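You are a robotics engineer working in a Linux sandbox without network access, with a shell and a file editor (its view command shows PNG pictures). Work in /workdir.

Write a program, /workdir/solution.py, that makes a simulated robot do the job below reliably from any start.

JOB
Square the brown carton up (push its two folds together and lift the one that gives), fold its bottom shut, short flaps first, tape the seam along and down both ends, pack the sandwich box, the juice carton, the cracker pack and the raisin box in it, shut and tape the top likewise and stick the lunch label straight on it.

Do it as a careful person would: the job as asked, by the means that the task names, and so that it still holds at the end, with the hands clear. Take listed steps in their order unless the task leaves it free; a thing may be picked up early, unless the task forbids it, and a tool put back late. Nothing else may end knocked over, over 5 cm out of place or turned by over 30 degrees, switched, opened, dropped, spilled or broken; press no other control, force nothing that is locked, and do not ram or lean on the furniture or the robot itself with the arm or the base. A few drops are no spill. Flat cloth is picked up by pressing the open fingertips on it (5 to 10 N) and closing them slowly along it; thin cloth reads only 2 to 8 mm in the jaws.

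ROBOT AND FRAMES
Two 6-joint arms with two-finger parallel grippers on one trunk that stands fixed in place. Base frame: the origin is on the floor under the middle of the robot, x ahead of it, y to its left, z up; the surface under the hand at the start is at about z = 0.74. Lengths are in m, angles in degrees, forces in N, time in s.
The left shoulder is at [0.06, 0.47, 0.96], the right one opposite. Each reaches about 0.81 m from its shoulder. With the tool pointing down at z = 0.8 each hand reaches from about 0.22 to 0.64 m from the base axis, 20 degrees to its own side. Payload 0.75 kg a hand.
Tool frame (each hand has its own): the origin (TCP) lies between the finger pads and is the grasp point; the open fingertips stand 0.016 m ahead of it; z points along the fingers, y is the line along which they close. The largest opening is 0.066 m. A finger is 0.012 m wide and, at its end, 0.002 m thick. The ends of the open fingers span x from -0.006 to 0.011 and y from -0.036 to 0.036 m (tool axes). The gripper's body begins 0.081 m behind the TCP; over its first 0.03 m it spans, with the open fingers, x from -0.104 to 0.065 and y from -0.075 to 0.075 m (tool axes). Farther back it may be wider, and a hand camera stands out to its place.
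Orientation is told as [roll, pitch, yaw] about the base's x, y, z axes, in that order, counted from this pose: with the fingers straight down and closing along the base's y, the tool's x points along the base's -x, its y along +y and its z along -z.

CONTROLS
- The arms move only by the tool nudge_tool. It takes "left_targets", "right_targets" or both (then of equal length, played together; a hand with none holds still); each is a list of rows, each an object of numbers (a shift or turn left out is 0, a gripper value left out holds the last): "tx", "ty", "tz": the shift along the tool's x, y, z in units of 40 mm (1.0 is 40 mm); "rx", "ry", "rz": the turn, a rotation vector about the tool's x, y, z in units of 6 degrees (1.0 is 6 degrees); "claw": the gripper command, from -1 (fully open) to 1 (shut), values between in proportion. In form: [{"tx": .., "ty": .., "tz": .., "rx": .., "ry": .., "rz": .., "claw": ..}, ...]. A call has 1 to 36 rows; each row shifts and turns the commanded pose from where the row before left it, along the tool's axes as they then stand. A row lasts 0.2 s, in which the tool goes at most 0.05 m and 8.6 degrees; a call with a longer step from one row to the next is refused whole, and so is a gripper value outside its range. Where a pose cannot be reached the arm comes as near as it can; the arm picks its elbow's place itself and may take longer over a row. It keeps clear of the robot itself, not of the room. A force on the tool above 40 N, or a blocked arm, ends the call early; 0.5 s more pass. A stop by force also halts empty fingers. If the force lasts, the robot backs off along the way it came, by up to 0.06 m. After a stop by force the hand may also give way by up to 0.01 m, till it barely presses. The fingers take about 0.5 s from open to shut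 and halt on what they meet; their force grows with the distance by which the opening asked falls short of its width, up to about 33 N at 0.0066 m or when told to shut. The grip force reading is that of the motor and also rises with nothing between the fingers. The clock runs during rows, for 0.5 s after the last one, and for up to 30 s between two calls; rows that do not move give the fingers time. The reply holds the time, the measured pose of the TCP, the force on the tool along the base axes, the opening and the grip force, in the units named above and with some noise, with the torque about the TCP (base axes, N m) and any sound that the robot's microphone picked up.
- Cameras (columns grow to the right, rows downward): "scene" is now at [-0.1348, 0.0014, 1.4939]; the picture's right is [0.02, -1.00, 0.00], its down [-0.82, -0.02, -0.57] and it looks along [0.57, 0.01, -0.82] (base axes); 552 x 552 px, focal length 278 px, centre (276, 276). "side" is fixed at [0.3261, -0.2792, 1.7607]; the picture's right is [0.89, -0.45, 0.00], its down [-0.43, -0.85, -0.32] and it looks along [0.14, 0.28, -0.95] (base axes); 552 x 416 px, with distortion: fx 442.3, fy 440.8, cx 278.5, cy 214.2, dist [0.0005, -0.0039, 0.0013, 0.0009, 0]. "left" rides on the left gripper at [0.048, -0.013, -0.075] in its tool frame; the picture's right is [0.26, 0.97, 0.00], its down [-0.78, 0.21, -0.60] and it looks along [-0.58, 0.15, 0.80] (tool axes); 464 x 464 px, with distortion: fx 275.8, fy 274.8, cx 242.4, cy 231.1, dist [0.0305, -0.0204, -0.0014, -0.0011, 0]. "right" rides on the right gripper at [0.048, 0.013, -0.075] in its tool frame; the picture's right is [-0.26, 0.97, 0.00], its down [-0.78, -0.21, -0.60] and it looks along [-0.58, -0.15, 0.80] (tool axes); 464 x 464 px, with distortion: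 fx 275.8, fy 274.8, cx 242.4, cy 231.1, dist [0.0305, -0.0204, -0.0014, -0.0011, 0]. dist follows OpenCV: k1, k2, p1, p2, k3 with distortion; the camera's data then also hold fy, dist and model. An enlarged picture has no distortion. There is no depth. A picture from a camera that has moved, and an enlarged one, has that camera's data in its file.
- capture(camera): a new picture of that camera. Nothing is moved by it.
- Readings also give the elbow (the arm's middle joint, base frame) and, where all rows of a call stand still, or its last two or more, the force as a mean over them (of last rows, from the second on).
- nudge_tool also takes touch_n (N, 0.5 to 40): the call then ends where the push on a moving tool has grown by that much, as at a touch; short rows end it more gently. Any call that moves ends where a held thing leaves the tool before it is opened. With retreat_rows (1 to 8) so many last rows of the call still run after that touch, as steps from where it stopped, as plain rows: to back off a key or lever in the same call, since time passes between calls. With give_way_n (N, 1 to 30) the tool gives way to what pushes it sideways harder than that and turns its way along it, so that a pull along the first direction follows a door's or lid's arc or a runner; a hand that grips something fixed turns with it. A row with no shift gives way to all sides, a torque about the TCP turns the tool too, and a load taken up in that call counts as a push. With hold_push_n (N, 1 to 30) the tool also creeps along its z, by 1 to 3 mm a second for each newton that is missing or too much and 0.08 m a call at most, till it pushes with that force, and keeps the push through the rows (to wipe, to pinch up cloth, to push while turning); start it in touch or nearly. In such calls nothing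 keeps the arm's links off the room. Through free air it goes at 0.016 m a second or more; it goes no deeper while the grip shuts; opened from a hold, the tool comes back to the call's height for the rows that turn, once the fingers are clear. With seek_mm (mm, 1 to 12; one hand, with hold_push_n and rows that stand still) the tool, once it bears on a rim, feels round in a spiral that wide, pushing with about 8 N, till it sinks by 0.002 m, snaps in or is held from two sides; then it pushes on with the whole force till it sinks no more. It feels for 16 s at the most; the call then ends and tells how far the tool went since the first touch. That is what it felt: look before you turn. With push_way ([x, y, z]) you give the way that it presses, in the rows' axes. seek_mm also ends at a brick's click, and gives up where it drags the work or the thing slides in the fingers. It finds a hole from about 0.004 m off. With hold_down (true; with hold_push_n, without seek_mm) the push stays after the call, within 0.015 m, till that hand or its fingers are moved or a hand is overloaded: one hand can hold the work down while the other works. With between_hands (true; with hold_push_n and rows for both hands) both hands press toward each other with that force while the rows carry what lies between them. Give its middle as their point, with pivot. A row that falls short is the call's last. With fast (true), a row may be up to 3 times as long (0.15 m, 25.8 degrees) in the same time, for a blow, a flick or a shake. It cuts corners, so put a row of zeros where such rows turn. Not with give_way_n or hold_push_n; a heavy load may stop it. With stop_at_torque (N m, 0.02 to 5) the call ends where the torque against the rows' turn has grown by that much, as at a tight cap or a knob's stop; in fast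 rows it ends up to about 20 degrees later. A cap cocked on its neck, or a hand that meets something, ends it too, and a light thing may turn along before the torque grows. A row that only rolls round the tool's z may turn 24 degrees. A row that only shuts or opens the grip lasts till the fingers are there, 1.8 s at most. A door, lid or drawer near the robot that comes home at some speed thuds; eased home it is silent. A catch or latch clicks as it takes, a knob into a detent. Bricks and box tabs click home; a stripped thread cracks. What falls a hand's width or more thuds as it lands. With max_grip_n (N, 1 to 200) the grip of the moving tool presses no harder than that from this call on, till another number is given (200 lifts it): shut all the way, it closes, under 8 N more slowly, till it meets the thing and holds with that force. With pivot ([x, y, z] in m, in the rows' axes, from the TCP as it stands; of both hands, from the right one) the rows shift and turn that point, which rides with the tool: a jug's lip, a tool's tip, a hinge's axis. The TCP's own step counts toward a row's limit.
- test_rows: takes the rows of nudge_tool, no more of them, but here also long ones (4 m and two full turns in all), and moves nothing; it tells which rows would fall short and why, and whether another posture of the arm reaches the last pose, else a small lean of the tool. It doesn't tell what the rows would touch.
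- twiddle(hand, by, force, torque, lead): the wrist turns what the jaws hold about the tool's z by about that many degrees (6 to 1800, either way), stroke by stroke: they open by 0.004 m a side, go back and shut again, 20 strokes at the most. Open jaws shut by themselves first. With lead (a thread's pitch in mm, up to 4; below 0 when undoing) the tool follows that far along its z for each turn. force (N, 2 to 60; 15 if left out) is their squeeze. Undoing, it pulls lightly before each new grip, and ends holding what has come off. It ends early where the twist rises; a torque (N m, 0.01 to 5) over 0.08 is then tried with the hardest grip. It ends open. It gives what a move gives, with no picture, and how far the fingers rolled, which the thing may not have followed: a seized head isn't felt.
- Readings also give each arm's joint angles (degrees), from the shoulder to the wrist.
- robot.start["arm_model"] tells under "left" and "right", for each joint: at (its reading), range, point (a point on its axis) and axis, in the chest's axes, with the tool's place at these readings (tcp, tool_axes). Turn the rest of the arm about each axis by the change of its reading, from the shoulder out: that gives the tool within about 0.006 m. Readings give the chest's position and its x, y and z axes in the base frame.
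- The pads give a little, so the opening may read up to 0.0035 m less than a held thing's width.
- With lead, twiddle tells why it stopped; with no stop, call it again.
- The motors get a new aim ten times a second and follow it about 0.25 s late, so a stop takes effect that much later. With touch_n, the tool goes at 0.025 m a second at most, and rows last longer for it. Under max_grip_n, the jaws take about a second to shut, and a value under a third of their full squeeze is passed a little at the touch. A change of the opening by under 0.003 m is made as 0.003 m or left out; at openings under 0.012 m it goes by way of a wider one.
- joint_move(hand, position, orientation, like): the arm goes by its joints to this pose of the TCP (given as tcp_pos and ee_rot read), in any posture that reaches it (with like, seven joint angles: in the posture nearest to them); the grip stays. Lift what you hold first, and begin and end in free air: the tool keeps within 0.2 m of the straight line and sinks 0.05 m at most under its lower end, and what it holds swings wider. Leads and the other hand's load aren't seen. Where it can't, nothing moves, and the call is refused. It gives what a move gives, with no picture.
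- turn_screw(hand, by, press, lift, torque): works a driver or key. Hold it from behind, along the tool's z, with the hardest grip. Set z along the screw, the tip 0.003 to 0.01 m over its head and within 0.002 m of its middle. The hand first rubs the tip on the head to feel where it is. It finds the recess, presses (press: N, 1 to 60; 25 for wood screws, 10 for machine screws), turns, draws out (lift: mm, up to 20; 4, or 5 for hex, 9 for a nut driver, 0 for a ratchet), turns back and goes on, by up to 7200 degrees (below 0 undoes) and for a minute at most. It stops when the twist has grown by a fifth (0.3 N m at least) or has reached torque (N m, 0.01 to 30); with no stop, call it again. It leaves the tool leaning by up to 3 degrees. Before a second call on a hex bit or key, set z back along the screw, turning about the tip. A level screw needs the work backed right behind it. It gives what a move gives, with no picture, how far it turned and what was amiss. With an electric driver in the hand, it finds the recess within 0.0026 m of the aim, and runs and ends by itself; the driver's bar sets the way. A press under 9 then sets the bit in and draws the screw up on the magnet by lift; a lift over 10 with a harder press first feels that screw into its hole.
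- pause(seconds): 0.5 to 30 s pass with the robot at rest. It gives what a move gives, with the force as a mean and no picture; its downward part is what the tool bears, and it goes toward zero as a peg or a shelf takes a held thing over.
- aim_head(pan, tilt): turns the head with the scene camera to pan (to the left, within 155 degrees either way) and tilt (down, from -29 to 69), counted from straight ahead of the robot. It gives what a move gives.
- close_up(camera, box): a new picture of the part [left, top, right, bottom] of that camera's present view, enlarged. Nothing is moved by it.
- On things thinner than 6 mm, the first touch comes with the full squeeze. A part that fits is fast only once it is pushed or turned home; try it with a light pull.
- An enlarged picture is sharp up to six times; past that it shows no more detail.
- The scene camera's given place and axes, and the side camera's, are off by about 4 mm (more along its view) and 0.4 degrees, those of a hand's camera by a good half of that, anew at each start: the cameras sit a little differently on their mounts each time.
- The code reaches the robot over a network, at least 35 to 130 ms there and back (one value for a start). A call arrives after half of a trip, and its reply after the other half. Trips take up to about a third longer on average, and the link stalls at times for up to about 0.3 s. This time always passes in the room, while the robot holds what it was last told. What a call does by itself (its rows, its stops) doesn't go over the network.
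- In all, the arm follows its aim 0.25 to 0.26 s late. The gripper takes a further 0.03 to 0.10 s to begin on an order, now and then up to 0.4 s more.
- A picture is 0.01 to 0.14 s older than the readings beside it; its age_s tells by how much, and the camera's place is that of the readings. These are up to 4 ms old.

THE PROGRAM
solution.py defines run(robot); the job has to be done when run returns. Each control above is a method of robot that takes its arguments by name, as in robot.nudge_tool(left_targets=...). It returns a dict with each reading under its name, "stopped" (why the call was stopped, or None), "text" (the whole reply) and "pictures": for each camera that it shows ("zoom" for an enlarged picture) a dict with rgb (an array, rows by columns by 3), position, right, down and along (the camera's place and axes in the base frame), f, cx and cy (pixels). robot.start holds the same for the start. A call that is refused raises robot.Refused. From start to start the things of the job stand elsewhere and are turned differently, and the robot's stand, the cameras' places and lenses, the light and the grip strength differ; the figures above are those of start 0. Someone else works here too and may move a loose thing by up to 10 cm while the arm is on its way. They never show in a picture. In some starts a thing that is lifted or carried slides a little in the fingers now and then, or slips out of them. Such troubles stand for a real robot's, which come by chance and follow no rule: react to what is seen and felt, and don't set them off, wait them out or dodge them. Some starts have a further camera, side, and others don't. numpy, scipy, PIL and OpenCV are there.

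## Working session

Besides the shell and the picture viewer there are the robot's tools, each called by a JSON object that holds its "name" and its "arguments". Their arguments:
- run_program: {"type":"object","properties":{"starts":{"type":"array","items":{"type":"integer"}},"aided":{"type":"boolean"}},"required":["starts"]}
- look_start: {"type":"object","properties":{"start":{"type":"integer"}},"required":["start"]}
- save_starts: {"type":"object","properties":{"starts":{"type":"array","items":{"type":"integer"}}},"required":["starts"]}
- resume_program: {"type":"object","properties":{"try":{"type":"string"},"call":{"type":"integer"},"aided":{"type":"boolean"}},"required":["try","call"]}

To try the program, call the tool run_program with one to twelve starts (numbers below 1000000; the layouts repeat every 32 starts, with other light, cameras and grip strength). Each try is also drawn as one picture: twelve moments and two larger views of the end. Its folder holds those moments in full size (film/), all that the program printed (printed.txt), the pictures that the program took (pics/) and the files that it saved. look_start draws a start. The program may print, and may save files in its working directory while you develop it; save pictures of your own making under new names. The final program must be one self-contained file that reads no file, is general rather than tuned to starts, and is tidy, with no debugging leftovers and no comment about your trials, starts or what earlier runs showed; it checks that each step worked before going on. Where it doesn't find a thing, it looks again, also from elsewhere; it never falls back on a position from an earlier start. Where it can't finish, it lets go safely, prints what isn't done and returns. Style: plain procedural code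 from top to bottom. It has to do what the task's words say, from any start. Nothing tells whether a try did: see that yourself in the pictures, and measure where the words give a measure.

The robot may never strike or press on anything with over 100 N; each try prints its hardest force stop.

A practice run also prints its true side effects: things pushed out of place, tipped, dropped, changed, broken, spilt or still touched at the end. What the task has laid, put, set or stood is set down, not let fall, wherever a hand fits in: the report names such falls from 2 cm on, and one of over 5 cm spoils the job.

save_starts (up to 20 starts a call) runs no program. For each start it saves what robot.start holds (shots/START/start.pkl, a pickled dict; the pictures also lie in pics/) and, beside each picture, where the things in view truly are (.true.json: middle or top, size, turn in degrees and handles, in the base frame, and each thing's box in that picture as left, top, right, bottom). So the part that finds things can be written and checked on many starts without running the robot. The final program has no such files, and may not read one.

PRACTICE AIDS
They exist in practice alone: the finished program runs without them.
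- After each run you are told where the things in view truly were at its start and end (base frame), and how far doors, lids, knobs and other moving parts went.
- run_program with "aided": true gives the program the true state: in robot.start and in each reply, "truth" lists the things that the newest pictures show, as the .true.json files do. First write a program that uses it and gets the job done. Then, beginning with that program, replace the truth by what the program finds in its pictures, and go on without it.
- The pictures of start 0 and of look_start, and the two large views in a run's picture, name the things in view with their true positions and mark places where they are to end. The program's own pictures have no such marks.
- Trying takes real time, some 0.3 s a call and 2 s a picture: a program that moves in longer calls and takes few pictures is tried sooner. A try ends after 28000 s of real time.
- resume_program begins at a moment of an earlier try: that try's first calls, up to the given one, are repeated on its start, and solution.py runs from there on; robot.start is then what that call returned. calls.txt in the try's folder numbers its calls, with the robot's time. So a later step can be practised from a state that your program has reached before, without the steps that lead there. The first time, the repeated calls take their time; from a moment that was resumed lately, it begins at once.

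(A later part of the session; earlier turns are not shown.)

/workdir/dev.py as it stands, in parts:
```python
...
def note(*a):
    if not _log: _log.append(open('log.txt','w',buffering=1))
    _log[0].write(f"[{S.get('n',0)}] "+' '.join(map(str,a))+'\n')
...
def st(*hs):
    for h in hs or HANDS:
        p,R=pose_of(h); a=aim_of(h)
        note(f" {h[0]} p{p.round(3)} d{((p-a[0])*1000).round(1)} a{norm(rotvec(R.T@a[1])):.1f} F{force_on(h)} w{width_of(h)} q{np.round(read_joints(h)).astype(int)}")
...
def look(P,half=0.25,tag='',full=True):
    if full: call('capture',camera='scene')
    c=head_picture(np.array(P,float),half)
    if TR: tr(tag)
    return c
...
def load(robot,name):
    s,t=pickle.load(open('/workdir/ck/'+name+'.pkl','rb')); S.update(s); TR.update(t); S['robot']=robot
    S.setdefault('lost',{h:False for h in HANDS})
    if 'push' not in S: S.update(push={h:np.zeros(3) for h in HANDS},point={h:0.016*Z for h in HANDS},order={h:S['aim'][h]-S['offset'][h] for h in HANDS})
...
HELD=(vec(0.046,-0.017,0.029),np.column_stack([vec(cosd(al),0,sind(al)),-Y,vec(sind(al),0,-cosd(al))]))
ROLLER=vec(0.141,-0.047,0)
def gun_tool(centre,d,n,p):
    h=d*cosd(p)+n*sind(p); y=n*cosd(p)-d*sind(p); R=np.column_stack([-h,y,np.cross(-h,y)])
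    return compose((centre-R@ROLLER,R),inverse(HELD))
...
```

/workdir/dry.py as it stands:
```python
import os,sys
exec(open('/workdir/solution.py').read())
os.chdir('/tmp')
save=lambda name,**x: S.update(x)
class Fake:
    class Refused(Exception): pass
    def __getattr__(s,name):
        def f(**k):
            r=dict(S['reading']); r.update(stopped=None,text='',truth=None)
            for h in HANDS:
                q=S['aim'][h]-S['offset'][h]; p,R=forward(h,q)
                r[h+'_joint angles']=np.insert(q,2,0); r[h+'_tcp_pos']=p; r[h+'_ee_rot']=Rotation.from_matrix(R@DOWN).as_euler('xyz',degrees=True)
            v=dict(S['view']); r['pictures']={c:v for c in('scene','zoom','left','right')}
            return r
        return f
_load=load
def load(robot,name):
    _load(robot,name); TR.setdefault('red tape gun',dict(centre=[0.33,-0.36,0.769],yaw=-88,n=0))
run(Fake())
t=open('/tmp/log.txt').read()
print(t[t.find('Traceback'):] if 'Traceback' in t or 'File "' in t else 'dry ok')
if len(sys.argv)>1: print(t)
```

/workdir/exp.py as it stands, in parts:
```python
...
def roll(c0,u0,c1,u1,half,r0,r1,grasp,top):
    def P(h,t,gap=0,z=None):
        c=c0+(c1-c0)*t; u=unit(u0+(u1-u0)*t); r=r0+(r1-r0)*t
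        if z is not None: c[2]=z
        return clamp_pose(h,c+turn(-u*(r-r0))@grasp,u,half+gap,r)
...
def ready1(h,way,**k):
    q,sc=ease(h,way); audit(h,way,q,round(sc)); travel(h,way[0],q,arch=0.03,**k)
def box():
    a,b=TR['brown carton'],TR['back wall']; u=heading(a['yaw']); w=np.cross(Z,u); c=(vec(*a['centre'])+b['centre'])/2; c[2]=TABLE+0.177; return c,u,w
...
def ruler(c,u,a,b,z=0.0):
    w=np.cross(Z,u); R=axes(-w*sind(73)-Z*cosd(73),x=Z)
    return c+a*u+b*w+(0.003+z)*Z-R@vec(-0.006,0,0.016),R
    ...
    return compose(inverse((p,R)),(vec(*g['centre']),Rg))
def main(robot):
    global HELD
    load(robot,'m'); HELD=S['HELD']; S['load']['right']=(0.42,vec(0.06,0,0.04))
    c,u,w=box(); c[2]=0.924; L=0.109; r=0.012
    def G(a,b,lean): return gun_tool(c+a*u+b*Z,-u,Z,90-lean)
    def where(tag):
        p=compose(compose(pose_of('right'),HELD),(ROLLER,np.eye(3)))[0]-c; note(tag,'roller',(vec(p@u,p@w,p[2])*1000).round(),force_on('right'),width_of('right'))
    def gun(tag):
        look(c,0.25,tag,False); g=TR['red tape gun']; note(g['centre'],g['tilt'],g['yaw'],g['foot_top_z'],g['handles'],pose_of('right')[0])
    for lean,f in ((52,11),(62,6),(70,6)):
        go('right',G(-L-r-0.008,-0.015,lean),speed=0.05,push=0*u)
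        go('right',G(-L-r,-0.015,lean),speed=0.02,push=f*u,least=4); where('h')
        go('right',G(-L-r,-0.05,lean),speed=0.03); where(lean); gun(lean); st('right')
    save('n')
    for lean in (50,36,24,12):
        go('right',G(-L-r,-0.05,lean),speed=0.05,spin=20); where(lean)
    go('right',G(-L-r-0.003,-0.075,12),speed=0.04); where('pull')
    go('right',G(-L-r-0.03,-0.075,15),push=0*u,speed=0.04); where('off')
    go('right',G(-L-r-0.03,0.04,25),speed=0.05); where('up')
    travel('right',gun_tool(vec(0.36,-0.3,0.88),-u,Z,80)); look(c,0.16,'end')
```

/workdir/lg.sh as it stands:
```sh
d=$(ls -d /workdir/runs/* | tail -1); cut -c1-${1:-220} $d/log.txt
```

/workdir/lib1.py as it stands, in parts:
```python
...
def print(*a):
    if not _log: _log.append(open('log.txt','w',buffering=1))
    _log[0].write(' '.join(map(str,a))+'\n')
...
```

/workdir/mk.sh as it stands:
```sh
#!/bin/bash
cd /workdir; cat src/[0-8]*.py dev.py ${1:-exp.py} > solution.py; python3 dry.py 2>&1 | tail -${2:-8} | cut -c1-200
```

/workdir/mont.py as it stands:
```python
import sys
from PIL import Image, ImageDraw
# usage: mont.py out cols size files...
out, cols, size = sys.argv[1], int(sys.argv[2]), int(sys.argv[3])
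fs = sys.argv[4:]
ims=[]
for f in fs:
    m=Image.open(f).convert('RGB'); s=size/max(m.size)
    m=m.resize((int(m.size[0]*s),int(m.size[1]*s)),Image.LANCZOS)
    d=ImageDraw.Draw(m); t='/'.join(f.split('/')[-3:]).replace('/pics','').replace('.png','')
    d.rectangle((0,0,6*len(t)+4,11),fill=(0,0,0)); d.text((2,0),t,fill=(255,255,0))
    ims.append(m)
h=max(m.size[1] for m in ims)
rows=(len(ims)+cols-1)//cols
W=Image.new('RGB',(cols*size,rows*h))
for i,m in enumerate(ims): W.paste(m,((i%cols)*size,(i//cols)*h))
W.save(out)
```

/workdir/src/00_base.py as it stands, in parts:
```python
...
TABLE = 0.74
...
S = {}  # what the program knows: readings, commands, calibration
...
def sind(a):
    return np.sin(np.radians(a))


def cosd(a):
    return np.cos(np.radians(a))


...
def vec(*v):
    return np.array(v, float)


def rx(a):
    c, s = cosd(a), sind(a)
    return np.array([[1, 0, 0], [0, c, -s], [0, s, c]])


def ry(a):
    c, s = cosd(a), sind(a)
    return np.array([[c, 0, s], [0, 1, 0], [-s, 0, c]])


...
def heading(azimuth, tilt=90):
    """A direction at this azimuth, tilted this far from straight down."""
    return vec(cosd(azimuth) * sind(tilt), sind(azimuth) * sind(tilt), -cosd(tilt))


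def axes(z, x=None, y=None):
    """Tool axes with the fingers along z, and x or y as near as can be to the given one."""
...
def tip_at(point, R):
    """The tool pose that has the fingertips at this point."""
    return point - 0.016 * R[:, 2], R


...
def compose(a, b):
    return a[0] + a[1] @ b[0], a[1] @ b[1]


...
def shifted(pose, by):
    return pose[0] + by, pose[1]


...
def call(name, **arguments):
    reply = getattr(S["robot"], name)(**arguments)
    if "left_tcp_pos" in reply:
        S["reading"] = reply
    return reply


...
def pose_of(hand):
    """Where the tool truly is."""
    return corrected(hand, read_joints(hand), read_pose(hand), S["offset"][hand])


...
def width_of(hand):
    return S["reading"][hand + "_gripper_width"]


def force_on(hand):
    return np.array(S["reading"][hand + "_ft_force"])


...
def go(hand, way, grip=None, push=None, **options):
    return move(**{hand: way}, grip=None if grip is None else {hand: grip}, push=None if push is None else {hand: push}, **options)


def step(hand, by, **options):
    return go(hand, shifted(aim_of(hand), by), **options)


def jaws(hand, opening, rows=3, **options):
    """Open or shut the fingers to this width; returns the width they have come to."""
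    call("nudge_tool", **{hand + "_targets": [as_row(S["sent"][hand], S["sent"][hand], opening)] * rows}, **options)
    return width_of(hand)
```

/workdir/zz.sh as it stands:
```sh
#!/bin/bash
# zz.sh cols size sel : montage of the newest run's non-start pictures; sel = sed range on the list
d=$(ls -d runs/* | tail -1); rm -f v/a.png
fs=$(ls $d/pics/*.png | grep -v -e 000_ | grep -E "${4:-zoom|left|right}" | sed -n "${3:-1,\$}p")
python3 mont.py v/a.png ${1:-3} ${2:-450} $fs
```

View /workdir/start0/pics/000_scene.png

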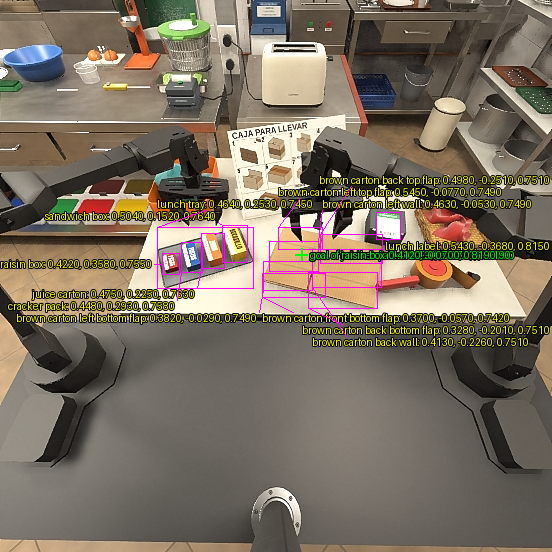

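```bash
cd /workdir && python3 - <<'E'
import pickle,numpy as np
np.set_printoptions(precision=4,suppress=True)
s,t=pickle.load(open('ck/n.pkl','rb'))
for k,v in t.items(): print(k,{a:b for a,b in v.items() if a not in('name','box','boxes')})
print(s['G'],s['HELD'],s['n'])
E
cat runs/044_start13/log.txt | cut -c1-200; ls runs/044_start13; python3 lay.py
```

```text
brown carton {'centre': [0.328, -0.129, 0.866], 'size': [0.21, 0.101, 0.004], 'yaw': -27.0, 'tilt': 90, 'foot_top_z': [0.816, 0.917], 'n': 223}
sandwich box {'centre': [0.519, 0.501, 0.764], 'size': [0.125, 0.052, 0.04], 'yaw': 3.0, 'tilt': 0, 'foot_top_z': [0.744, 0.784], 'n': 223}
inside {'top': [0.363, -0.06, 0.911], 'size': [0.198, 0.138], 'yaw': -27.0, 'n': 223}
juice carton {'centre': [0.524, 0.423, 0.763], 'size': [0.118, 0.047, 0.038], 'yaw': 3.0, 'tilt': 0, 'foot_top_z': [0.744, 0.782], 'n': 223}
cracker pack {'centre': [0.527, 0.35, 0.758], 'size': [0.1, 0.045, 0.028], 'yaw': 3.0, 'tilt': 0, 'foot_top_z': [0.744, 0.772], 'n': 223}
raisin box {'centre': [0.531, 0.28, 0.755], 'size': [0.062, 0.042, 0.022], 'yaw': 3.0, 'tilt': 0, 'foot_top_z': [0.744, 0.766], 'n': 223}
lunch label {'centre': [0.506, -0.289, 0.815], 'size': [0.076, 0.114, 0.0], 'yaw': -84.0, 'tilt': 0, 'foot_top_z': [0.814, 0.816], 'n': 223}
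back bottom flap {'centre': [0.381, -0.026, 0.917], 'handles': [[0.398, -0.068, 0.917]], 'moves': 'turns', 'axis': [0.89, -0.45, 0.0], 'pivot': [0.398, 0.008, 0.917], 'now': 90.2, 'shut_open': [90.0, 0.0], 'n': 223}
back wall {'centre': [0.398, 0.008, 0.866], 'moves': 'turns', 'axis': [0.0, 0.0, 1.0], 'pivot': [0.491, -0.041, 0.866], 'now': 90.4, 'shut_open': [90.0, 0.0], 'n': 223}
front bottom flap {'centre': [0.345, -0.095, 0.917], 'handles': [[0.328, -0.053, 0.917]], 'moves': 'turns', 'axis': [-0.89, 0.45, 0.0], 'pivot': [0.328, -0.129, 0.917], 'now': 90.2, 'shut_open': [90.0, 0.0], 'n': 223}
left bottom flap {'centre': [0.302, -0.029, 0.913], 'handles': [[0.339, -0.022, 0.913]], 'moves': 'turns', 'axis': [0.46, 0.89, 0.0], 'pivot': [0.268, -0.012, 0.913], 'now': 89.9, 'shut_open': [90.0, 0.0], 'n': 223}
left wall {'centre': [0.268, -0.012, 0.866], 'moves': 'turns', 'axis': [0.0, 0.0, 1.0], 'pivot': [0.304, 0.054, 0.866], 'now': 89.6, 'shut_open': [90.0, 0.0], 'n': 223}
back top flap {'centre': [0.398, 0.008, 0.778], 'handles': [[0.398, 0.008, 0.748]], 'moves': 'turns', 'axis': [-0.89, 0.46, 0.0], 'pivot': [0.398, 0.008, 0.816], 'now': -0.1, 'shut_open': [90.0, 0.0], 'n': 211}
front top flap {'centre': [0.328, -0.126, 0.778], 'handles': [[0.329, -0.125, 0.748]], 'moves': 'turns', 'axis': [0.89, -0.46, 0.0], 'pivot': [0.327, -0.128, 0.816], 'now': 2.7, 'shut_open': [90.0, 0.0], 'n': 197}
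left top flap {'centre': [0.268, -0.012, 0.782], 'handles': [[0.268, -0.012, 0.752]], 'moves': 'turns', 'axis': [-0.46, -0.89, 0.0], 'pivot': [0.268, -0.012, 0.82], 'now': -0.0, 'shut_open': [90.0, 0.0], 'n': 223}
lunch tray {'centre': [0.525, 0.393, 0.745], 'size': [0.17, 0.3, 0.01], 'yaw': 3.0, 'tilt': 0, 'foot_top_z': [0.74, 0.75], 'n': 56}
label feeder {'centre': [0.532, -0.287, 0.777], 'size': [0.12, 0.118, 0.075], 'yaw': -84.0, 'tilt': 0, 'foot_top_z': [0.74, 0.815], 'n': 91}
red tape gun {'centre': [0.161, 0.043, 0.956], 'size': [0.307, 0.125, 0.058], 'yaw': -28.0, 'tilt': 90, 'foot_top_z': [0.833, 1.079], 'handles': [[0.081, 0.086, 0.981]], 'n': 223}
right bottom flap {'centre': [0.424, -0.091, 0.913], 'handles': [[0.387, -0.099, 0.913]], 'moves': 'turns', 'axis': [-0.46, -0.89, 0.0], 'pivot': [0.458, -0.109, 0.913], 'now': 89.9, 'shut_open': [90.0, 0.0], 'n': 223}
right wall {'centre': [0.458, -0.109, 0.866], 'moves': 'turns', 'axis': [0.0, 0.0, 1.0], 'pivot': [0.422, -0.175, 0.866], 'now': 89.6, 'shut_open': [90.0, 0.0], 'n': 223}
right top flap {'centre': [0.461, -0.107, 0.782], 'handles': [[0.461, -0.107, 0.752]], 'moves': 'turns', 'axis': [0.43, 0.9, 0.0], 'pivot': [0.461, -0.107, 0.82], 'now': -0.0, 'shut_open': [90.0, 0.0], 'n': 164}
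(array([ 0.359, -0.366,  0.769]), array([[ 0.0698,  0.9976,  0.    ],
       [-0.9976,  0.0698,  0.    ],
       [ 0.    ,  0.    ,  1.    ]])) (array([ 0.0458, -0.0226,  0.0309]), array([[ 0.6949, -0.0042,  0.7191],
       [-0.0061, -1.    ,  0.0001],
       [ 0.7191, -0.0045, -0.6949]])) 223
[213] heard: rip
[213] h roller [-101.    2.  -10.] [-8.6 15.9 -4.2] 0.0224
[214] heard: rip
[214] 52 roller [-101.    2.  -39.] [-7.4  4.3  1.8] 0.0224
[215] 52 c[0.328, -0.128, 0.866] y-27.0 t90 bbf=90 fbf=90 lbf=90 lw=90 rbf=90 rw=90
[215] [0.192, 0.028, 0.99] 89 -29.0 [0.84, 1.14] [[0.121, 0.067, 1.04]] [0.1511 0.0662 1.0181]
[215]  r p[0.151 0.066 1.018] d[14.6 -1.9  4.4] a2.7 F[-7.4  4.3  1.8] w0.0224 q[ 99  26  82 -67  68  40]
[217] h roller [-106.   -1.  -16.] [-5.5 14.9 -6.5] 0.0224
[218] 62 roller [-107.    1.  -46.] [-3.7  1.9  1.1] 0.0224
[219] 62 c[0.328, -0.129, 0.866] y-27.0 t90 bbf=90 fbf=90 lbf=90 lw=90 rbf=90 rw=90
[219] [0.174, 0.036, 0.969] 90 -29.0 [0.832, 1.106] [[0.098, 0.078, 1.006]] [0.1301 0.0764 0.9882]
[219]  r p[0.13  0.076 0.988] d[13.4 -1.7  0.7] a1.4 F[-3.7  1.9  1.1] w0.0224 q[103  34  78 -72  74  41]
[221] h roller [-110.    1.  -17.] [-6.4 18.  -6.5] 0.0224
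[222] 70 roller [-110.    2.  -44.] [-3.4  1.9  0.1] 0.0224
[223] 70 c[0.328, -0.129, 0.866] y-27.0 t90 bbf=90 fbf=90 lbf=90 lw=90 rbf=90 rw=90
[223] [0.161, 0.043, 0.956] 90 -28.0 [0.833, 1.079] [[0.081, 0.086, 0.981]] [0.115  0.0844 0.9672]
[223]  r p[0.115 0.084 0.967] d[10.9 -0.2  3.2] a1.2 F[-3.4  1.9  0.1] w0.0224 q[105  40  75 -77  79  40]
[223] CK n
[224] 50 roller [-101.    1.  -50.] [-3.5 15.8 -5.6] 0.0224
[225] 36 roller [-101.    2.  -44.] [-3.7 14.  -2.7] 0.0224
[226] 24 roller [-107.    5.  -43.] [-2.7 14.5  0.5] 0.0224
[227] 12 roller [-112.    6.  -40.] [-2.6 11.4  3.9] 0.0224
[228] pull roller [-126.   17.  -49.] [-5.8  6.9 16.9] 0.0224
[229] off roller [-156.    1.  -73.] [ -1.8 -10.3  -4.5] 0.0221
[230] heard: snap
[230] up roller [-152.   -1.   38.] [ -1.  -12.   -9.3] 0.0221
[233] end c[0.328, -0.129, 0.866] y-27.0 t90 bbf=90 fbf=90 lbf=90 lw=90 rbf=90 rw=90
calls.txt
film
film.png
log.txt
pics
printed.txt
rec.pkl
solution.py
['cane basket', 'cracker pack', 'juice carton', 'label feeder', 'lunch label', 'lunch tray', 'raisin box', 'red napkin', 'red tape gun', 'sandwich box', 'teal t-shirt']
```

View /workdir/v/lay.png

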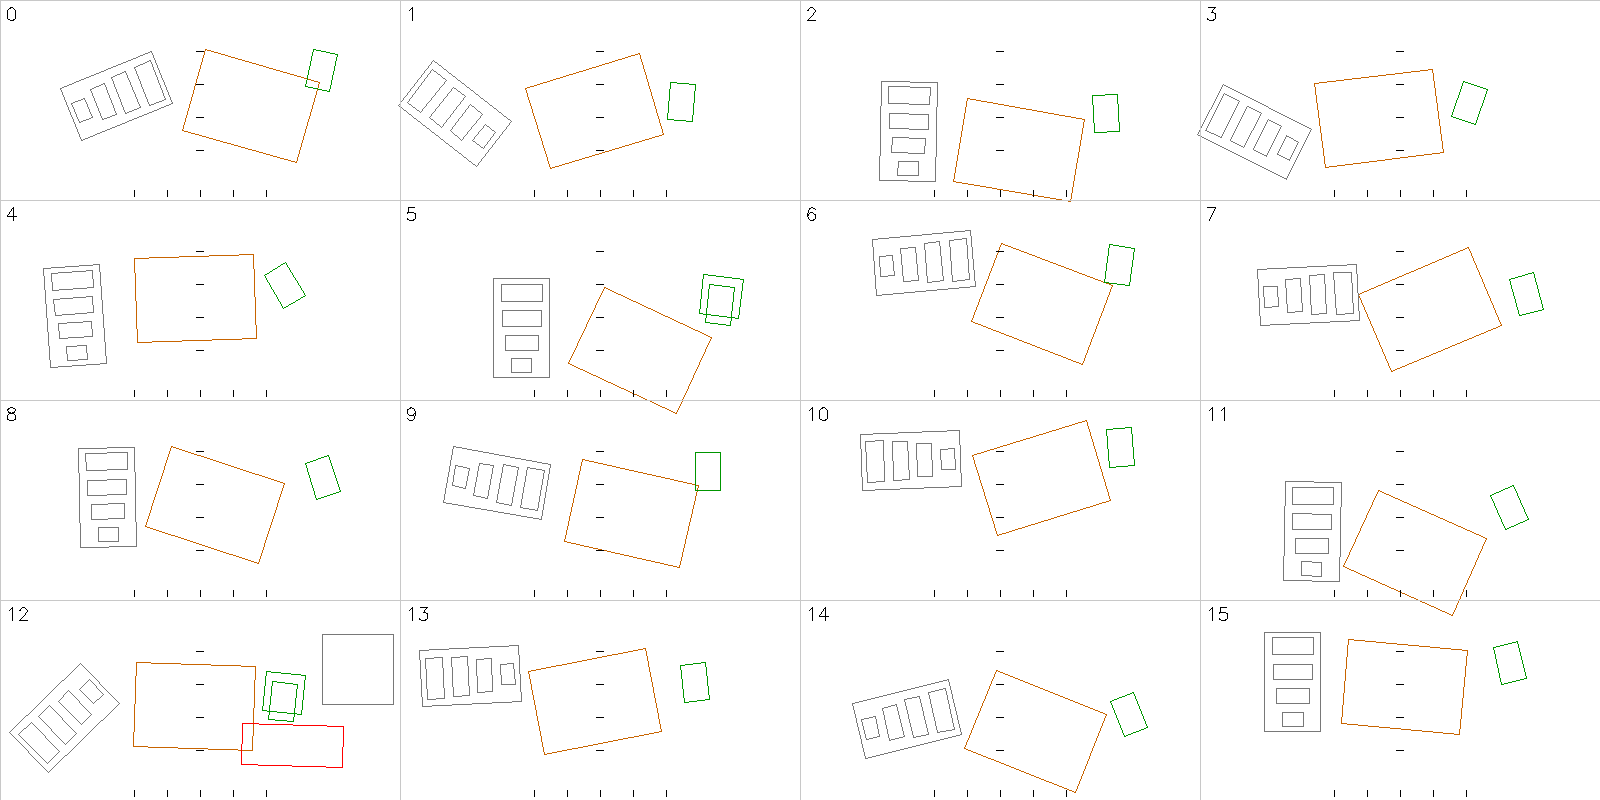

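```bash
cd /workdir && python3 - <<'E'
s=open('exp.py').read()
s=s[:s.index('def main(robot):')]
open('exp_head.py','w').write(s)
s+='''def main(robot):
    global HELD
    load(robot,'n'); HELD=S['HELD']; S['load']['right']=(0.42,vec(0.06,0,0.04))
    c,u,w=box(); c[2]=0.924; L=0.109; r=0.012; top=c-0.007*Z
    def G(a,b,lean): return gun_tool(c+a*u+b*Z,-u,Z,90-lean)
    def where(tag):
        p=compose(compose(pose_of('right'),HELD),(ROLLER,np.eye(3)))[0]-c; note(tag,'roller',(vec(p@u,p@w,p[2])*1000).round(),force_on('right'),width_of('right'))
    go('right',G(-L-r-0.01,-0.05,52),push=0*u,speed=0.04); where(0)
    for k in range(1,6):
        go('right',G(-L-r-0.01-0.016*k,-0.05+0.012*k,52-7*k),speed=0.05); where(k)
    go('right',G(-L-r-0.09,0.06,17))
    go('left',ruler(top,u,0.02,0.045,0.03),push=0*Z); step('left',0.05*Z+0.05*w); call('capture',camera='left')
    T=compose(S['G'],(vec(-0.05,-0.017,-0.010),np.diag([1.,-1,-1]))); e=S['G'][1][:,0]
    way=[shifted(T,0.24*Z+0.06*e)]+[shifted(T,0.22*sind(a)*Z+0.2*(1-cosd(a))*e) for a in (50,40,30,20,10,0)]
    ready1('right',way); look(vec(0.36,-0.3,0.85),0.25,'over'); note(TR['red tape gun'])
    go('right',way[1:3],speed=0.07); S['load']['right']=(0.15,vec(0.06,0,0.04)); go('right',way[3:6],speed=0.07); S['load']['right']=(0,0*Z); go('right',way[6],speed=0.04); st('right')
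    look(vec(0.36,-0.3,0.8),0.25,'laid',False); note(TR['red tape gun'])
    jaws('right',0.05,4); step('right',0.12*Z); look(vec(0.36,-0.3,0.8),0.25,'free',False); note(TR['red tape gun'])
    save('o')
    c,u,w=box(); c0=vec(c[0],c[1],TABLE+0.0905); c1=vec(0.40,0.0,TABLE+0.109)
    roll(c0,w,c1,heading(80),0.079,45,-45,vec(0,0,0.035),TABLE+0.155)
    look(c1,0.25,'lying'); save('p')
'''
open('exp.py','w').write(s)
E
./mk.sh; python3 dry.py v | grep q0
```

```text
  File "<string>", line 819, in main
  File "<string>", line 775, in roll
  File "<string>", line 768, in ready
  File "<string>", line 758, in audit
  File "<string>", line 170, in nearest_posture
Trouble: the left hand cannot reach [ 0.307 -0.166  0.987]


[233] 19 right q0 [ 18. -10. 113.   0.  77. -76.] q1 [ 29.  22. 128.   0.  30. -65.] minq5 30 minq3 113 jump 14
```

```bash
cd /workdir && sed -i 's/roll(c0,w,c1,heading(80),0.079,45,-45/roll(c0,-w,c1,-heading(80),0.079,-45,45/' exp.py && ./mk.sh; python3 dry.py v | grep q0
```

```text
dry ok
[233] 19 right q0 [ 18. -10. 113.   0.  77. -76.] q1 [ 29.  22. 128.   0.  30. -65.] minq5 30 minq3 113 jump 14
[243] 15 left q0 [ 29.  37.  83. -91. -79.  15.] q1 [ 23.  48.  83. -90. -81.  95.] minq5 76 minq3 81 jump 14
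[244] 19 right q0 [ 45.  -4. 152. -15. -52. -38.] q1 [ 26.  36. 111. -68. -69.  76.] minq5 52 minq3 111 jump 35
```

{"name": "resume_program", "arguments": {"try": "044_start13", "call": 223, "aided": true}}

```text
start 13: the program ran to its end; ended at 493 s after 34 calls; force stops 0; side effects: none; picture: runs/045_start13/film.png
truly, at the start (base frame, m): brown carton middle [0.434, 0.088, 0.742], turned -79.0 degrees; sandwich box middle [0.519, 0.501, 0.764], turned 3.0 degrees; brown carton inside top [0.391, 0.079, 0.818], turned -79.0 degrees; juice carton middle [0.524, 0.423, 0.763], turned 3.0 degrees; cracker pack middle [0.527, 0.35, 0.758], turned 3.0 degrees; raisin box middle [0.531, 0.28, 0.755], turned 3.0 degrees; lunch label middle [0.506, -0.289, 0.815], turned -84.0 degrees; brown carton back bottom flap middle [0.375, -0.076, 0.751], turned to 0.0 degrees (shut 90.0, open 0.0); brown carton back wall middle [0.462, -0.06, 0.751], turned to 178.0 degrees (shut 90.0, open 0.0); brown carton front bottom flap middle [0.347, 0.071, 0.742], turned to 0.0 degrees (shut 90.0, open 0.0); brown carton left bottom flap middle [0.345, 0.102, 0.748], turned to 0.0 degrees (shut 90.0, open 0.0); brown carton left wall middle [0.429, 0.117, 0.748], turned to 2.0 degrees (shut 90.0, open 0.0); brown carton back top flap middle [0.549, -0.043, 0.751], turned to 0.0 degrees (shut 90.0, open 0.0); brown carton front top flap middle [0.522, 0.104, 0.742], turned to 0.0 degrees (shut 90.0, open 0.0); brown carton left top flap middle [0.512, 0.133, 0.748], turned to 0.0 degrees (shut 90.0, open 0.0); lunch tray middle [0.525, 0.393, 0.745], turned 3.0 degrees
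truly, at the end (base frame, m): brown carton middle [0.424, -0.079, 0.848], turned 82.0 degrees; sandwich box middle [0.519, 0.501, 0.764], turned 3.0 degrees; brown carton inside top [0.479, -0.01, 0.849], turned 82.0 degrees; juice carton middle [0.524, 0.423, 0.763], turned 3.0 degrees; cracker pack middle [0.527, 0.35, 0.758], turned 3.0 degrees; raisin box middle [0.531, 0.28, 0.755], turned 3.0 degrees; lunch label middle [0.506, -0.289, 0.815], turned -84.0 degrees; brown carton left wall middle [0.434, -0.004, 0.955], turned to 89.6 degrees (shut 90.0, open 0.0); brown carton left top flap middle [0.35, 0.008, 0.955], turned to -0.0 degrees (shut 90.0, open 0.0); brown carton back wall middle [0.445, 0.073, 0.849], turned to 90.4 degrees (shut 90.0, open 0.0); brown carton left bottom flap middle [0.481, -0.01, 0.917], turned to 89.8 degrees (shut 90.0, open 0.0); brown carton front top flap middle [0.336, -0.067, 0.848], turned to 0.9 degrees (shut 90.0, open 0.0); brown carton back bottom flap middle [0.49, 0.028, 0.848], turned to 90.0 degrees (shut 90.0, open 0.0); brown carton front bottom flap middle [0.479, -0.049, 0.849], turned to 90.1 degrees (shut 90.0, open 0.0); brown carton back top flap middle [0.357, 0.085, 0.849], turned to 0.3 degrees (shut 90.0, open 0.0); brown carton right bottom flap middle [0.481, -0.009, 0.78], turned to 89.8 degrees (shut 90.0, open 0.0)
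truly, parts that move: brown carton back bottom flap turns from 90 (shut) to 0 (open) degrees: 0 at the start, 0 to 90.3 on the way, 90 at the end; brown carton back wall turns from 90 (shut) to 0 (open) degrees: 178 at the start, 90.4 to 178 on the way, 90.4 at the end; brown carton front bottom flap turns from 90 (shut) to 0 (open) degrees: 0 at the start, 0 to 90.2 on the way, 90.1 at the end; brown carton left bottom flap turns from 90 (shut) to 0 (open) degrees: 0 at the start, 0 to 90 on the way, 89.8 at the end; brown carton left wall turns from 90 (shut) to 0 (open) degrees: 2 at the start, 2 to 89.6 on the way, 89.6 at the end; brown carton back top flap turns from 90 (shut) to 0 (open) degrees: 0 at the start, -0.2 to 0.3 on the way, 0.3 at the end; brown carton front top flap turns from 90 (shut) to 0 (open) degrees: 0 at the start, 0 to 1.5 on the way, 0.9 at the end; brown carton left top flap turns from 90 (shut) to 0 (open) degrees: 0 at the start, 0 to 0 on the way, -0 at the end
```

```bash
cd /workdir && ./lg.sh 230; ./zz.sh 4 400 '1,$' 'zoom|left'
```

```text
[224] 0 roller [-132.    1.  -53.] [-3.4 15.2 -5.7] 0.0224
[225] 1 roller [-147.    1.  -43.] [-0.5  1.6 -9.4] 0.0224
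[226] 2 roller [-164.    0.  -29.] [-1.1  6.9 -6.7] 0.0224
[227] heard: snap
[227] 3 roller [-178.   -0.  -19.] [-1.4  3.3 -9.2] 0.0224
[228] 4 roller [-195.   -0.   -7.] [-1.   3.4 -8.4] 0.0224
[229] 5 roller [-213.    0.    6.] [-1.1  7.1 -6.3] 0.0224
[233] 19 right q0 [ 18. -10. 113.   0.  77. -76.] q1 [ 29.  22. 128.   0.  30. -65.] minq5 30 minq3 113 jump 14
[236] over c[0.328, -0.128, 0.866] y-27.0 t90 bbf=90 fbf=90 lbf=90 lw=90 rbf=90 rw=90
[236] {'name': 'red tape gun', 'centre': [0.364, -0.426, 0.966], 'size': [0.307, 0.125, 0.058], 'yaw': -94.0, 'tilt': 46, 'foot_top_z': [0.831, 1.1], 'handles': [[0.352, -0.361, 1.034]], 'n': 236}
[239]  r p[ 0.337 -0.317  0.759] d[-1.1  0.4 -0.1] a0.3 F[-2.   0.4  8. ] w0.0218 q[ 29  21 128   2  29 -63]
[240] laid c[0.328, -0.128, 0.866] y-27.0 t90 bbf=90 fbf=90 ftf=2 lbf=90 rbf=90 rw=90
[240] {'name': 'red tape gun', 'centre': [0.363, -0.369, 0.769], 'size': [0.307, 0.125, 0.058], 'yaw': -86.0, 'tilt': 0, 'foot_top_z': [0.74, 0.798], 'handles': [[0.34, -0.277, 0.769]], 'n': 240}
[243] free c[0.328, -0.128, 0.866] y-27.0 t90 bbf=90 fbf=90 ftf=2 lbf=90 rbf=90 rw=90
[243] {'name': 'red tape gun', 'centre': [0.363, -0.369, 0.769], 'size': [0.307, 0.125, 0.058], 'yaw': -87.0, 'tilt': 0, 'foot_top_z': [0.74, 0.798], 'handles': [[0.34, -0.277, 0.769]], 'n': 243}
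[243] CK o
[243] 15 left q0 [ 29.  37.  84. -91. -80.  14.] q1 [ 23.  48.  83. -90. -81.  95.] minq5 77 minq3 82 jump 14
[244] 19 right q0 [ 45.  -4. 152. -14. -52. -38.] q1 [ 26.  36. 111. -68. -69.  76.] minq5 52 minq3 111 jump 35
[249] clamped c[0.327, -0.12, 0.873] y-29.0 t92 bbf=90 fbf=90 lbf=90 lw=90 rbf=90 rw=90
[250]  l p[0.452 0.086 0.896] d[-0.9 -1.1 -1.1] a0.6 F[3.9 7.8 1. ] w0.066 q[ 24  48  83 -95 -80  96]
[250]  r p[ 0.425 -0.101  0.902] d[ 5.1 -1.4  5.4] a1.4 F[ -9.4 -11.1   3.8] w0.066 q[ 26  35 111 -65 -71  79]
[251] rolled c[0.43, -0.078, 0.902] y-104.0 t93 bbf=90 fbf=90 lbf=90 lw=90 rbf=90 rw=90
[253] down c[0.432, -0.077, 0.857] y-97.0 t93 bbf=90 fbf=90 lbf=90 lw=90 rbf=90 rw=90
[257] lying c[0.424, -0.079, 0.848] y82.0 t90 bbf=90 fbf=90 lbf=90 lw=90 rbf=90
[257] CK p
```

View /workdir/v/a.png

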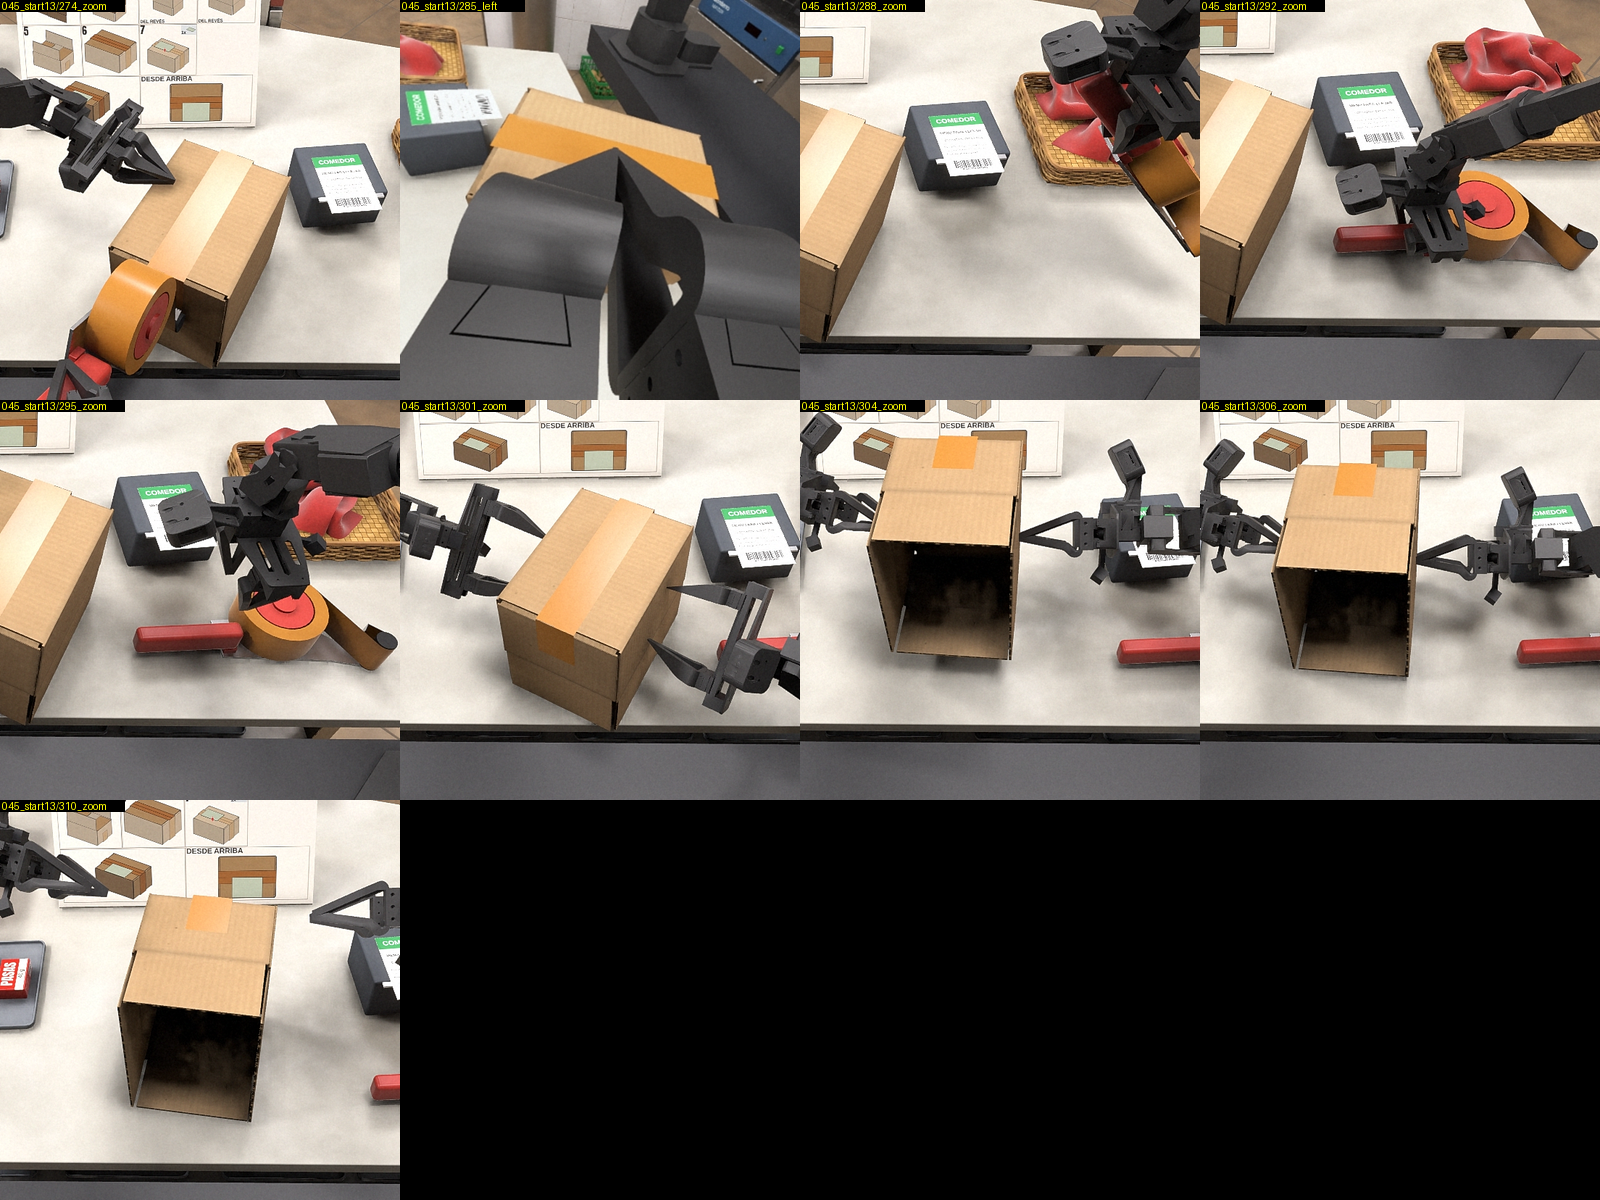

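```bash
cd /workdir
cat > pk.py <<'E'
exec(open('src/00_base.py').read())
import itertools
def boxpts(x0,x1,y0,y1,z0,z1,n=6):
    return np.array(list(itertools.product(np.linspace(x0,x1,n),np.linspace(y0,y1,n),np.linspace(z0,z1,3))))/1000
d405=np.array([[x,y,z] for y in np.linspace(-22,22,3) for x,z in [(-104+t*38,-96-t*18) for t in np.linspace(0,1,8)]+[(-113,-117),(-108,-106),(-75,-137),(-50,-135),(-35,-130)]])/1000
G=np.vstack([boxpts(-20,20,-76,76,-98,-74),boxpts(45,65,-24,-4,-90,-70,3),d405,boxpts(-25,25,-35,35,-200,-98,3),boxpts(-25,25,-35,35,-150,-120,3)])
def dist(P):  # clearance to the walls+flaps (carton frame, z above table)
    out=[]
    for ax,h,top,other in((0,0.105,0.178,0.079),(1,0.075,0.182,0.109)):
        a=np.abs(P[:,ax]); dz=np.maximum(P[:,2]-top,0); da=np.where(a<h,h-a,np.where(dz>0,np.maximum(a-h-0.004,0),h-a))
        out.append(np.where(dz>0,np.hypot(da,dz),da))
    return np.minimum(*out)
for name,(l,b,h),u0,base in(('sand',(0.125,0.052,0.04),0.06,0.008),('juice',(0.118,0.047,0.038),-0.06,0.008),('crack',(0.1,0.045,0.028),0,0.008),('rais',(0.062,0.042,0.022),0,0.036)):
    res=[]
    for lp,tilt,sg,off,w0 in itertools.product((10,15,20,25,30),(0,5,10),(0,10,15,20,25) if u0 else (0,),np.arange(0.0,l/2-0.014,0.006),(-0.02,-0.012,-0.006,-0.003,0,0.003)):
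        Rp=ry(-np.sign(u0)*sg)@rx(-tilt); C=(CORN:=np.array(list(itertools.product((-b/2,b/2),(-l/2,l/2),(-h/2,h/2)))))@Rp.T
        cz=base-C[:,2].min(); fall=cz-base-h/2
        if fall>0.014: continue
        c=vec(u0,w0,cz); R=axes(-Z*cosd(lp)-Y*sind(lp),x=Y); p,R=tip_at(vec(0,-off,h/2-0.015),R)
        p,R=compose((c,Rp),(p,R)); P=np.vstack([G@R.T+p,C+c])
        m=min(dist(P+dz*Z).min() for dz in np.arange(0,0.12,0.01)); res.append((round(m*1000,1),-round(fall*1000),lp,tilt,sg,round(off,3),w0))
    res.sort(reverse=True); print(name); [print('  ',r) for r in res[:5]]
    print('   flat:',[r for r in res if r[3]==0][:2])
E
python3 pk.py
```

```text
sand
   (np.float64(6.3), -14, 30, 5, 25, np.float64(0.048), 0)
   (np.float64(5.0), -14, 30, 5, 25, np.float64(0.042), -0.006)
   (np.float64(3.7), -14, 30, 5, 25, np.float64(0.048), 0.003)
   (np.float64(3.7), -14, 30, 5, 25, np.float64(0.048), -0.003)
   (np.float64(3.7), -14, 30, 5, 25, np.float64(0.042), -0.003)
   flat: [(np.float64(1.9), -9, 30, 0, 25, np.float64(0.042), 0.003), (np.float64(1.9), -9, 30, 0, 25, np.float64(0.036), -0.003)]
juice
   (np.float64(2.4), -13, 25, 5, 25, np.float64(0.042), 0.003)
   (np.float64(2.4), -13, 25, 5, 25, np.float64(0.036), -0.003)
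   (np.float64(1.9), -8, 30, 0, 25, np.float64(0.042), 0.003)
   (np.float64(1.9), -8, 30, 0, 25, np.float64(0.036), -0.003)
   (np.float64(1.7), -8, 30, 0, 25, np.float64(0.036), 0)
   flat: [(np.float64(1.9), -8, 30, 0, 25, np.float64(0.042), 0.003), (np.float64(1.9), -8, 30, 0, 25, np.float64(0.036), -0.003)]
crack
   (np.float64(6.9), -8, 25, 10, 0, np.float64(0.036), -0.012)
   (np.float64(6.1), -4, 30, 5, 0, np.float64(0.036), -0.012)
   (np.float64(4.0), -4, 30, 5, 0, np.float64(0.03), -0.02)
   (np.float64(3.6), -8, 20, 10, 0, np.float64(0.036), -0.003)
   (np.float64(3.3), -4, 30, 5, 0, np.float64(0.024), -0.02)
   flat: [(np.float64(2.9), 0, 30, 0, 0, np.float64(0.018), -0.02), (np.float64(1.9), 0, 30, 0, 0, np.float64(0.036), -0.003)]
rais
   (np.float64(10.2), -5, 10, 10, 0, np.float64(0.012), -0.02)
   (np.float64(6.7), -3, 15, 5, 0, np.float64(0.012), -0.02)
   (np.float64(4.3), -5, 10, 10, 0, np.float64(0.006), -0.02)
   (np.float64(4.0), -3, 15, 5, 0, np.float64(0.006), -0.02)
   (np.float64(3.8), -5, 15, 10, 0, np.float64(0.012), -0.02)
   flat: [(np.float64(3.3), 0, 25, 0, 0, np.float64(0.012), -0.02), (np.float64(3.0), 0, 20, 0, 0, np.float64(0.012), -0.02)]
```

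```bash
cd /workdir && python3 - <<'E'
s=open('pk.py').read()
s=s.replace("0.06,0.008","0.05,0.008").replace("fall>0.014","fall>0.016").replace("h/2-0.015","h/2-0.013").replace("(10,15,20,25,30),(0,5,10),(0,10,15,20,25)","(0,5,10,15,20,25),(0,5,8,12,16,20),(14,17,20)").replace("(-0.02,-0.012,-0.006,-0.003,0,0.003)","(-0.03,-0.02,-0.012,-0.006,-0.003,0)").replace("round(m*1000,1)","float(round(m*1000,1))").replace("round(off,3)","float(round(off,3))").replace("res[:5]","res[:7]").replace("np.arange(0.0,l/2-0.014,0.006)","l/2-vec(0.014,0.02,0.026,0.032)")
open('pk.py','w').write(s)
E
python3 pk.py
```

```text
sand
   (8.7, -16, 25, 8, 20, 0.048, 0)
   (7.3, -16, 25, 8, 20, 0.048, -0.003)
   (6.9, -16, 25, 8, 20, 0.042, -0.003)
   (6.8, -15, 20, 8, 17, 0.048, 0)
   (6.8, -15, 20, 8, 17, 0.048, -0.003)
   (6.6, -15, 20, 8, 17, 0.042, 0)
   (6.6, -15, 20, 8, 17, 0.042, -0.003)
   flat: [(-2.4, -6, 25, 0, 14, 0.03, 0), (-2.4, -7, 25, 0, 17, 0.03, 0)]
juice
   (6.5, -14, 25, 8, 20, 0.045, 0)
   (6.5, -14, 25, 8, 20, 0.039, -0.006)
   (5.3, -14, 25, 8, 20, 0.045, -0.003)
   (4.9, -14, 25, 8, 20, 0.045, -0.006)
   (4.9, -14, 20, 8, 17, 0.045, 0)
   (4.8, -14, 25, 8, 17, 0.045, 0)
   (4.8, -14, 25, 8, 17, 0.045, -0.003)
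   flat: [(-1.7, -5, 25, 0, 14, 0.027, 0), (-1.7, -6, 25, 0, 17, 0.027, 0)]
crack
   (11.0, -13, 15, 16, 0, 0.036, -0.012)
   (10.3, -13, 10, 16, 0, 0.036, -0.006)
   (10.2, -13, 10, 16, 0, 0.036, -0.012)
   (8.7, -13, 10, 16, 0, 0.03, -0.012)
   (8.6, -10, 20, 12, 0, 0.036, -0.012)
   (7.8, -13, 5, 16, 0, 0.036, -0.012)
   (7.4, -13, 10, 16, 0, 0.036, -0.003)
   flat: [(-1.7, 0, 25, 0, 0, 0.024, -0.003), (-1.9, 0, 25, 0, 0, 0.03, 0)]
rais
   (16.4, -8, 0, 16, 0, 0.017, -0.02)
   (14.3, -10, 0, 20, 0, 0.017, -0.02)
   (13.9, -8, 0, 16, 0, 0.011, -0.02)
   (13.8, -6, 5, 12, 0, 0.017, -0.02)
   (13.2, -8, 5, 16, 0, 0.017, -0.02)
   (12.8, -3, 25, 5, 0, 0.017, -0.03)
   (12.8, -4, 20, 8, 0, 0.017, -0.03)
   flat: [(8.6, 0, 25, 0, 0, 0.017, -0.03), (8.5, 0, 25, 0, 0, 0.011, -0.03)]
```

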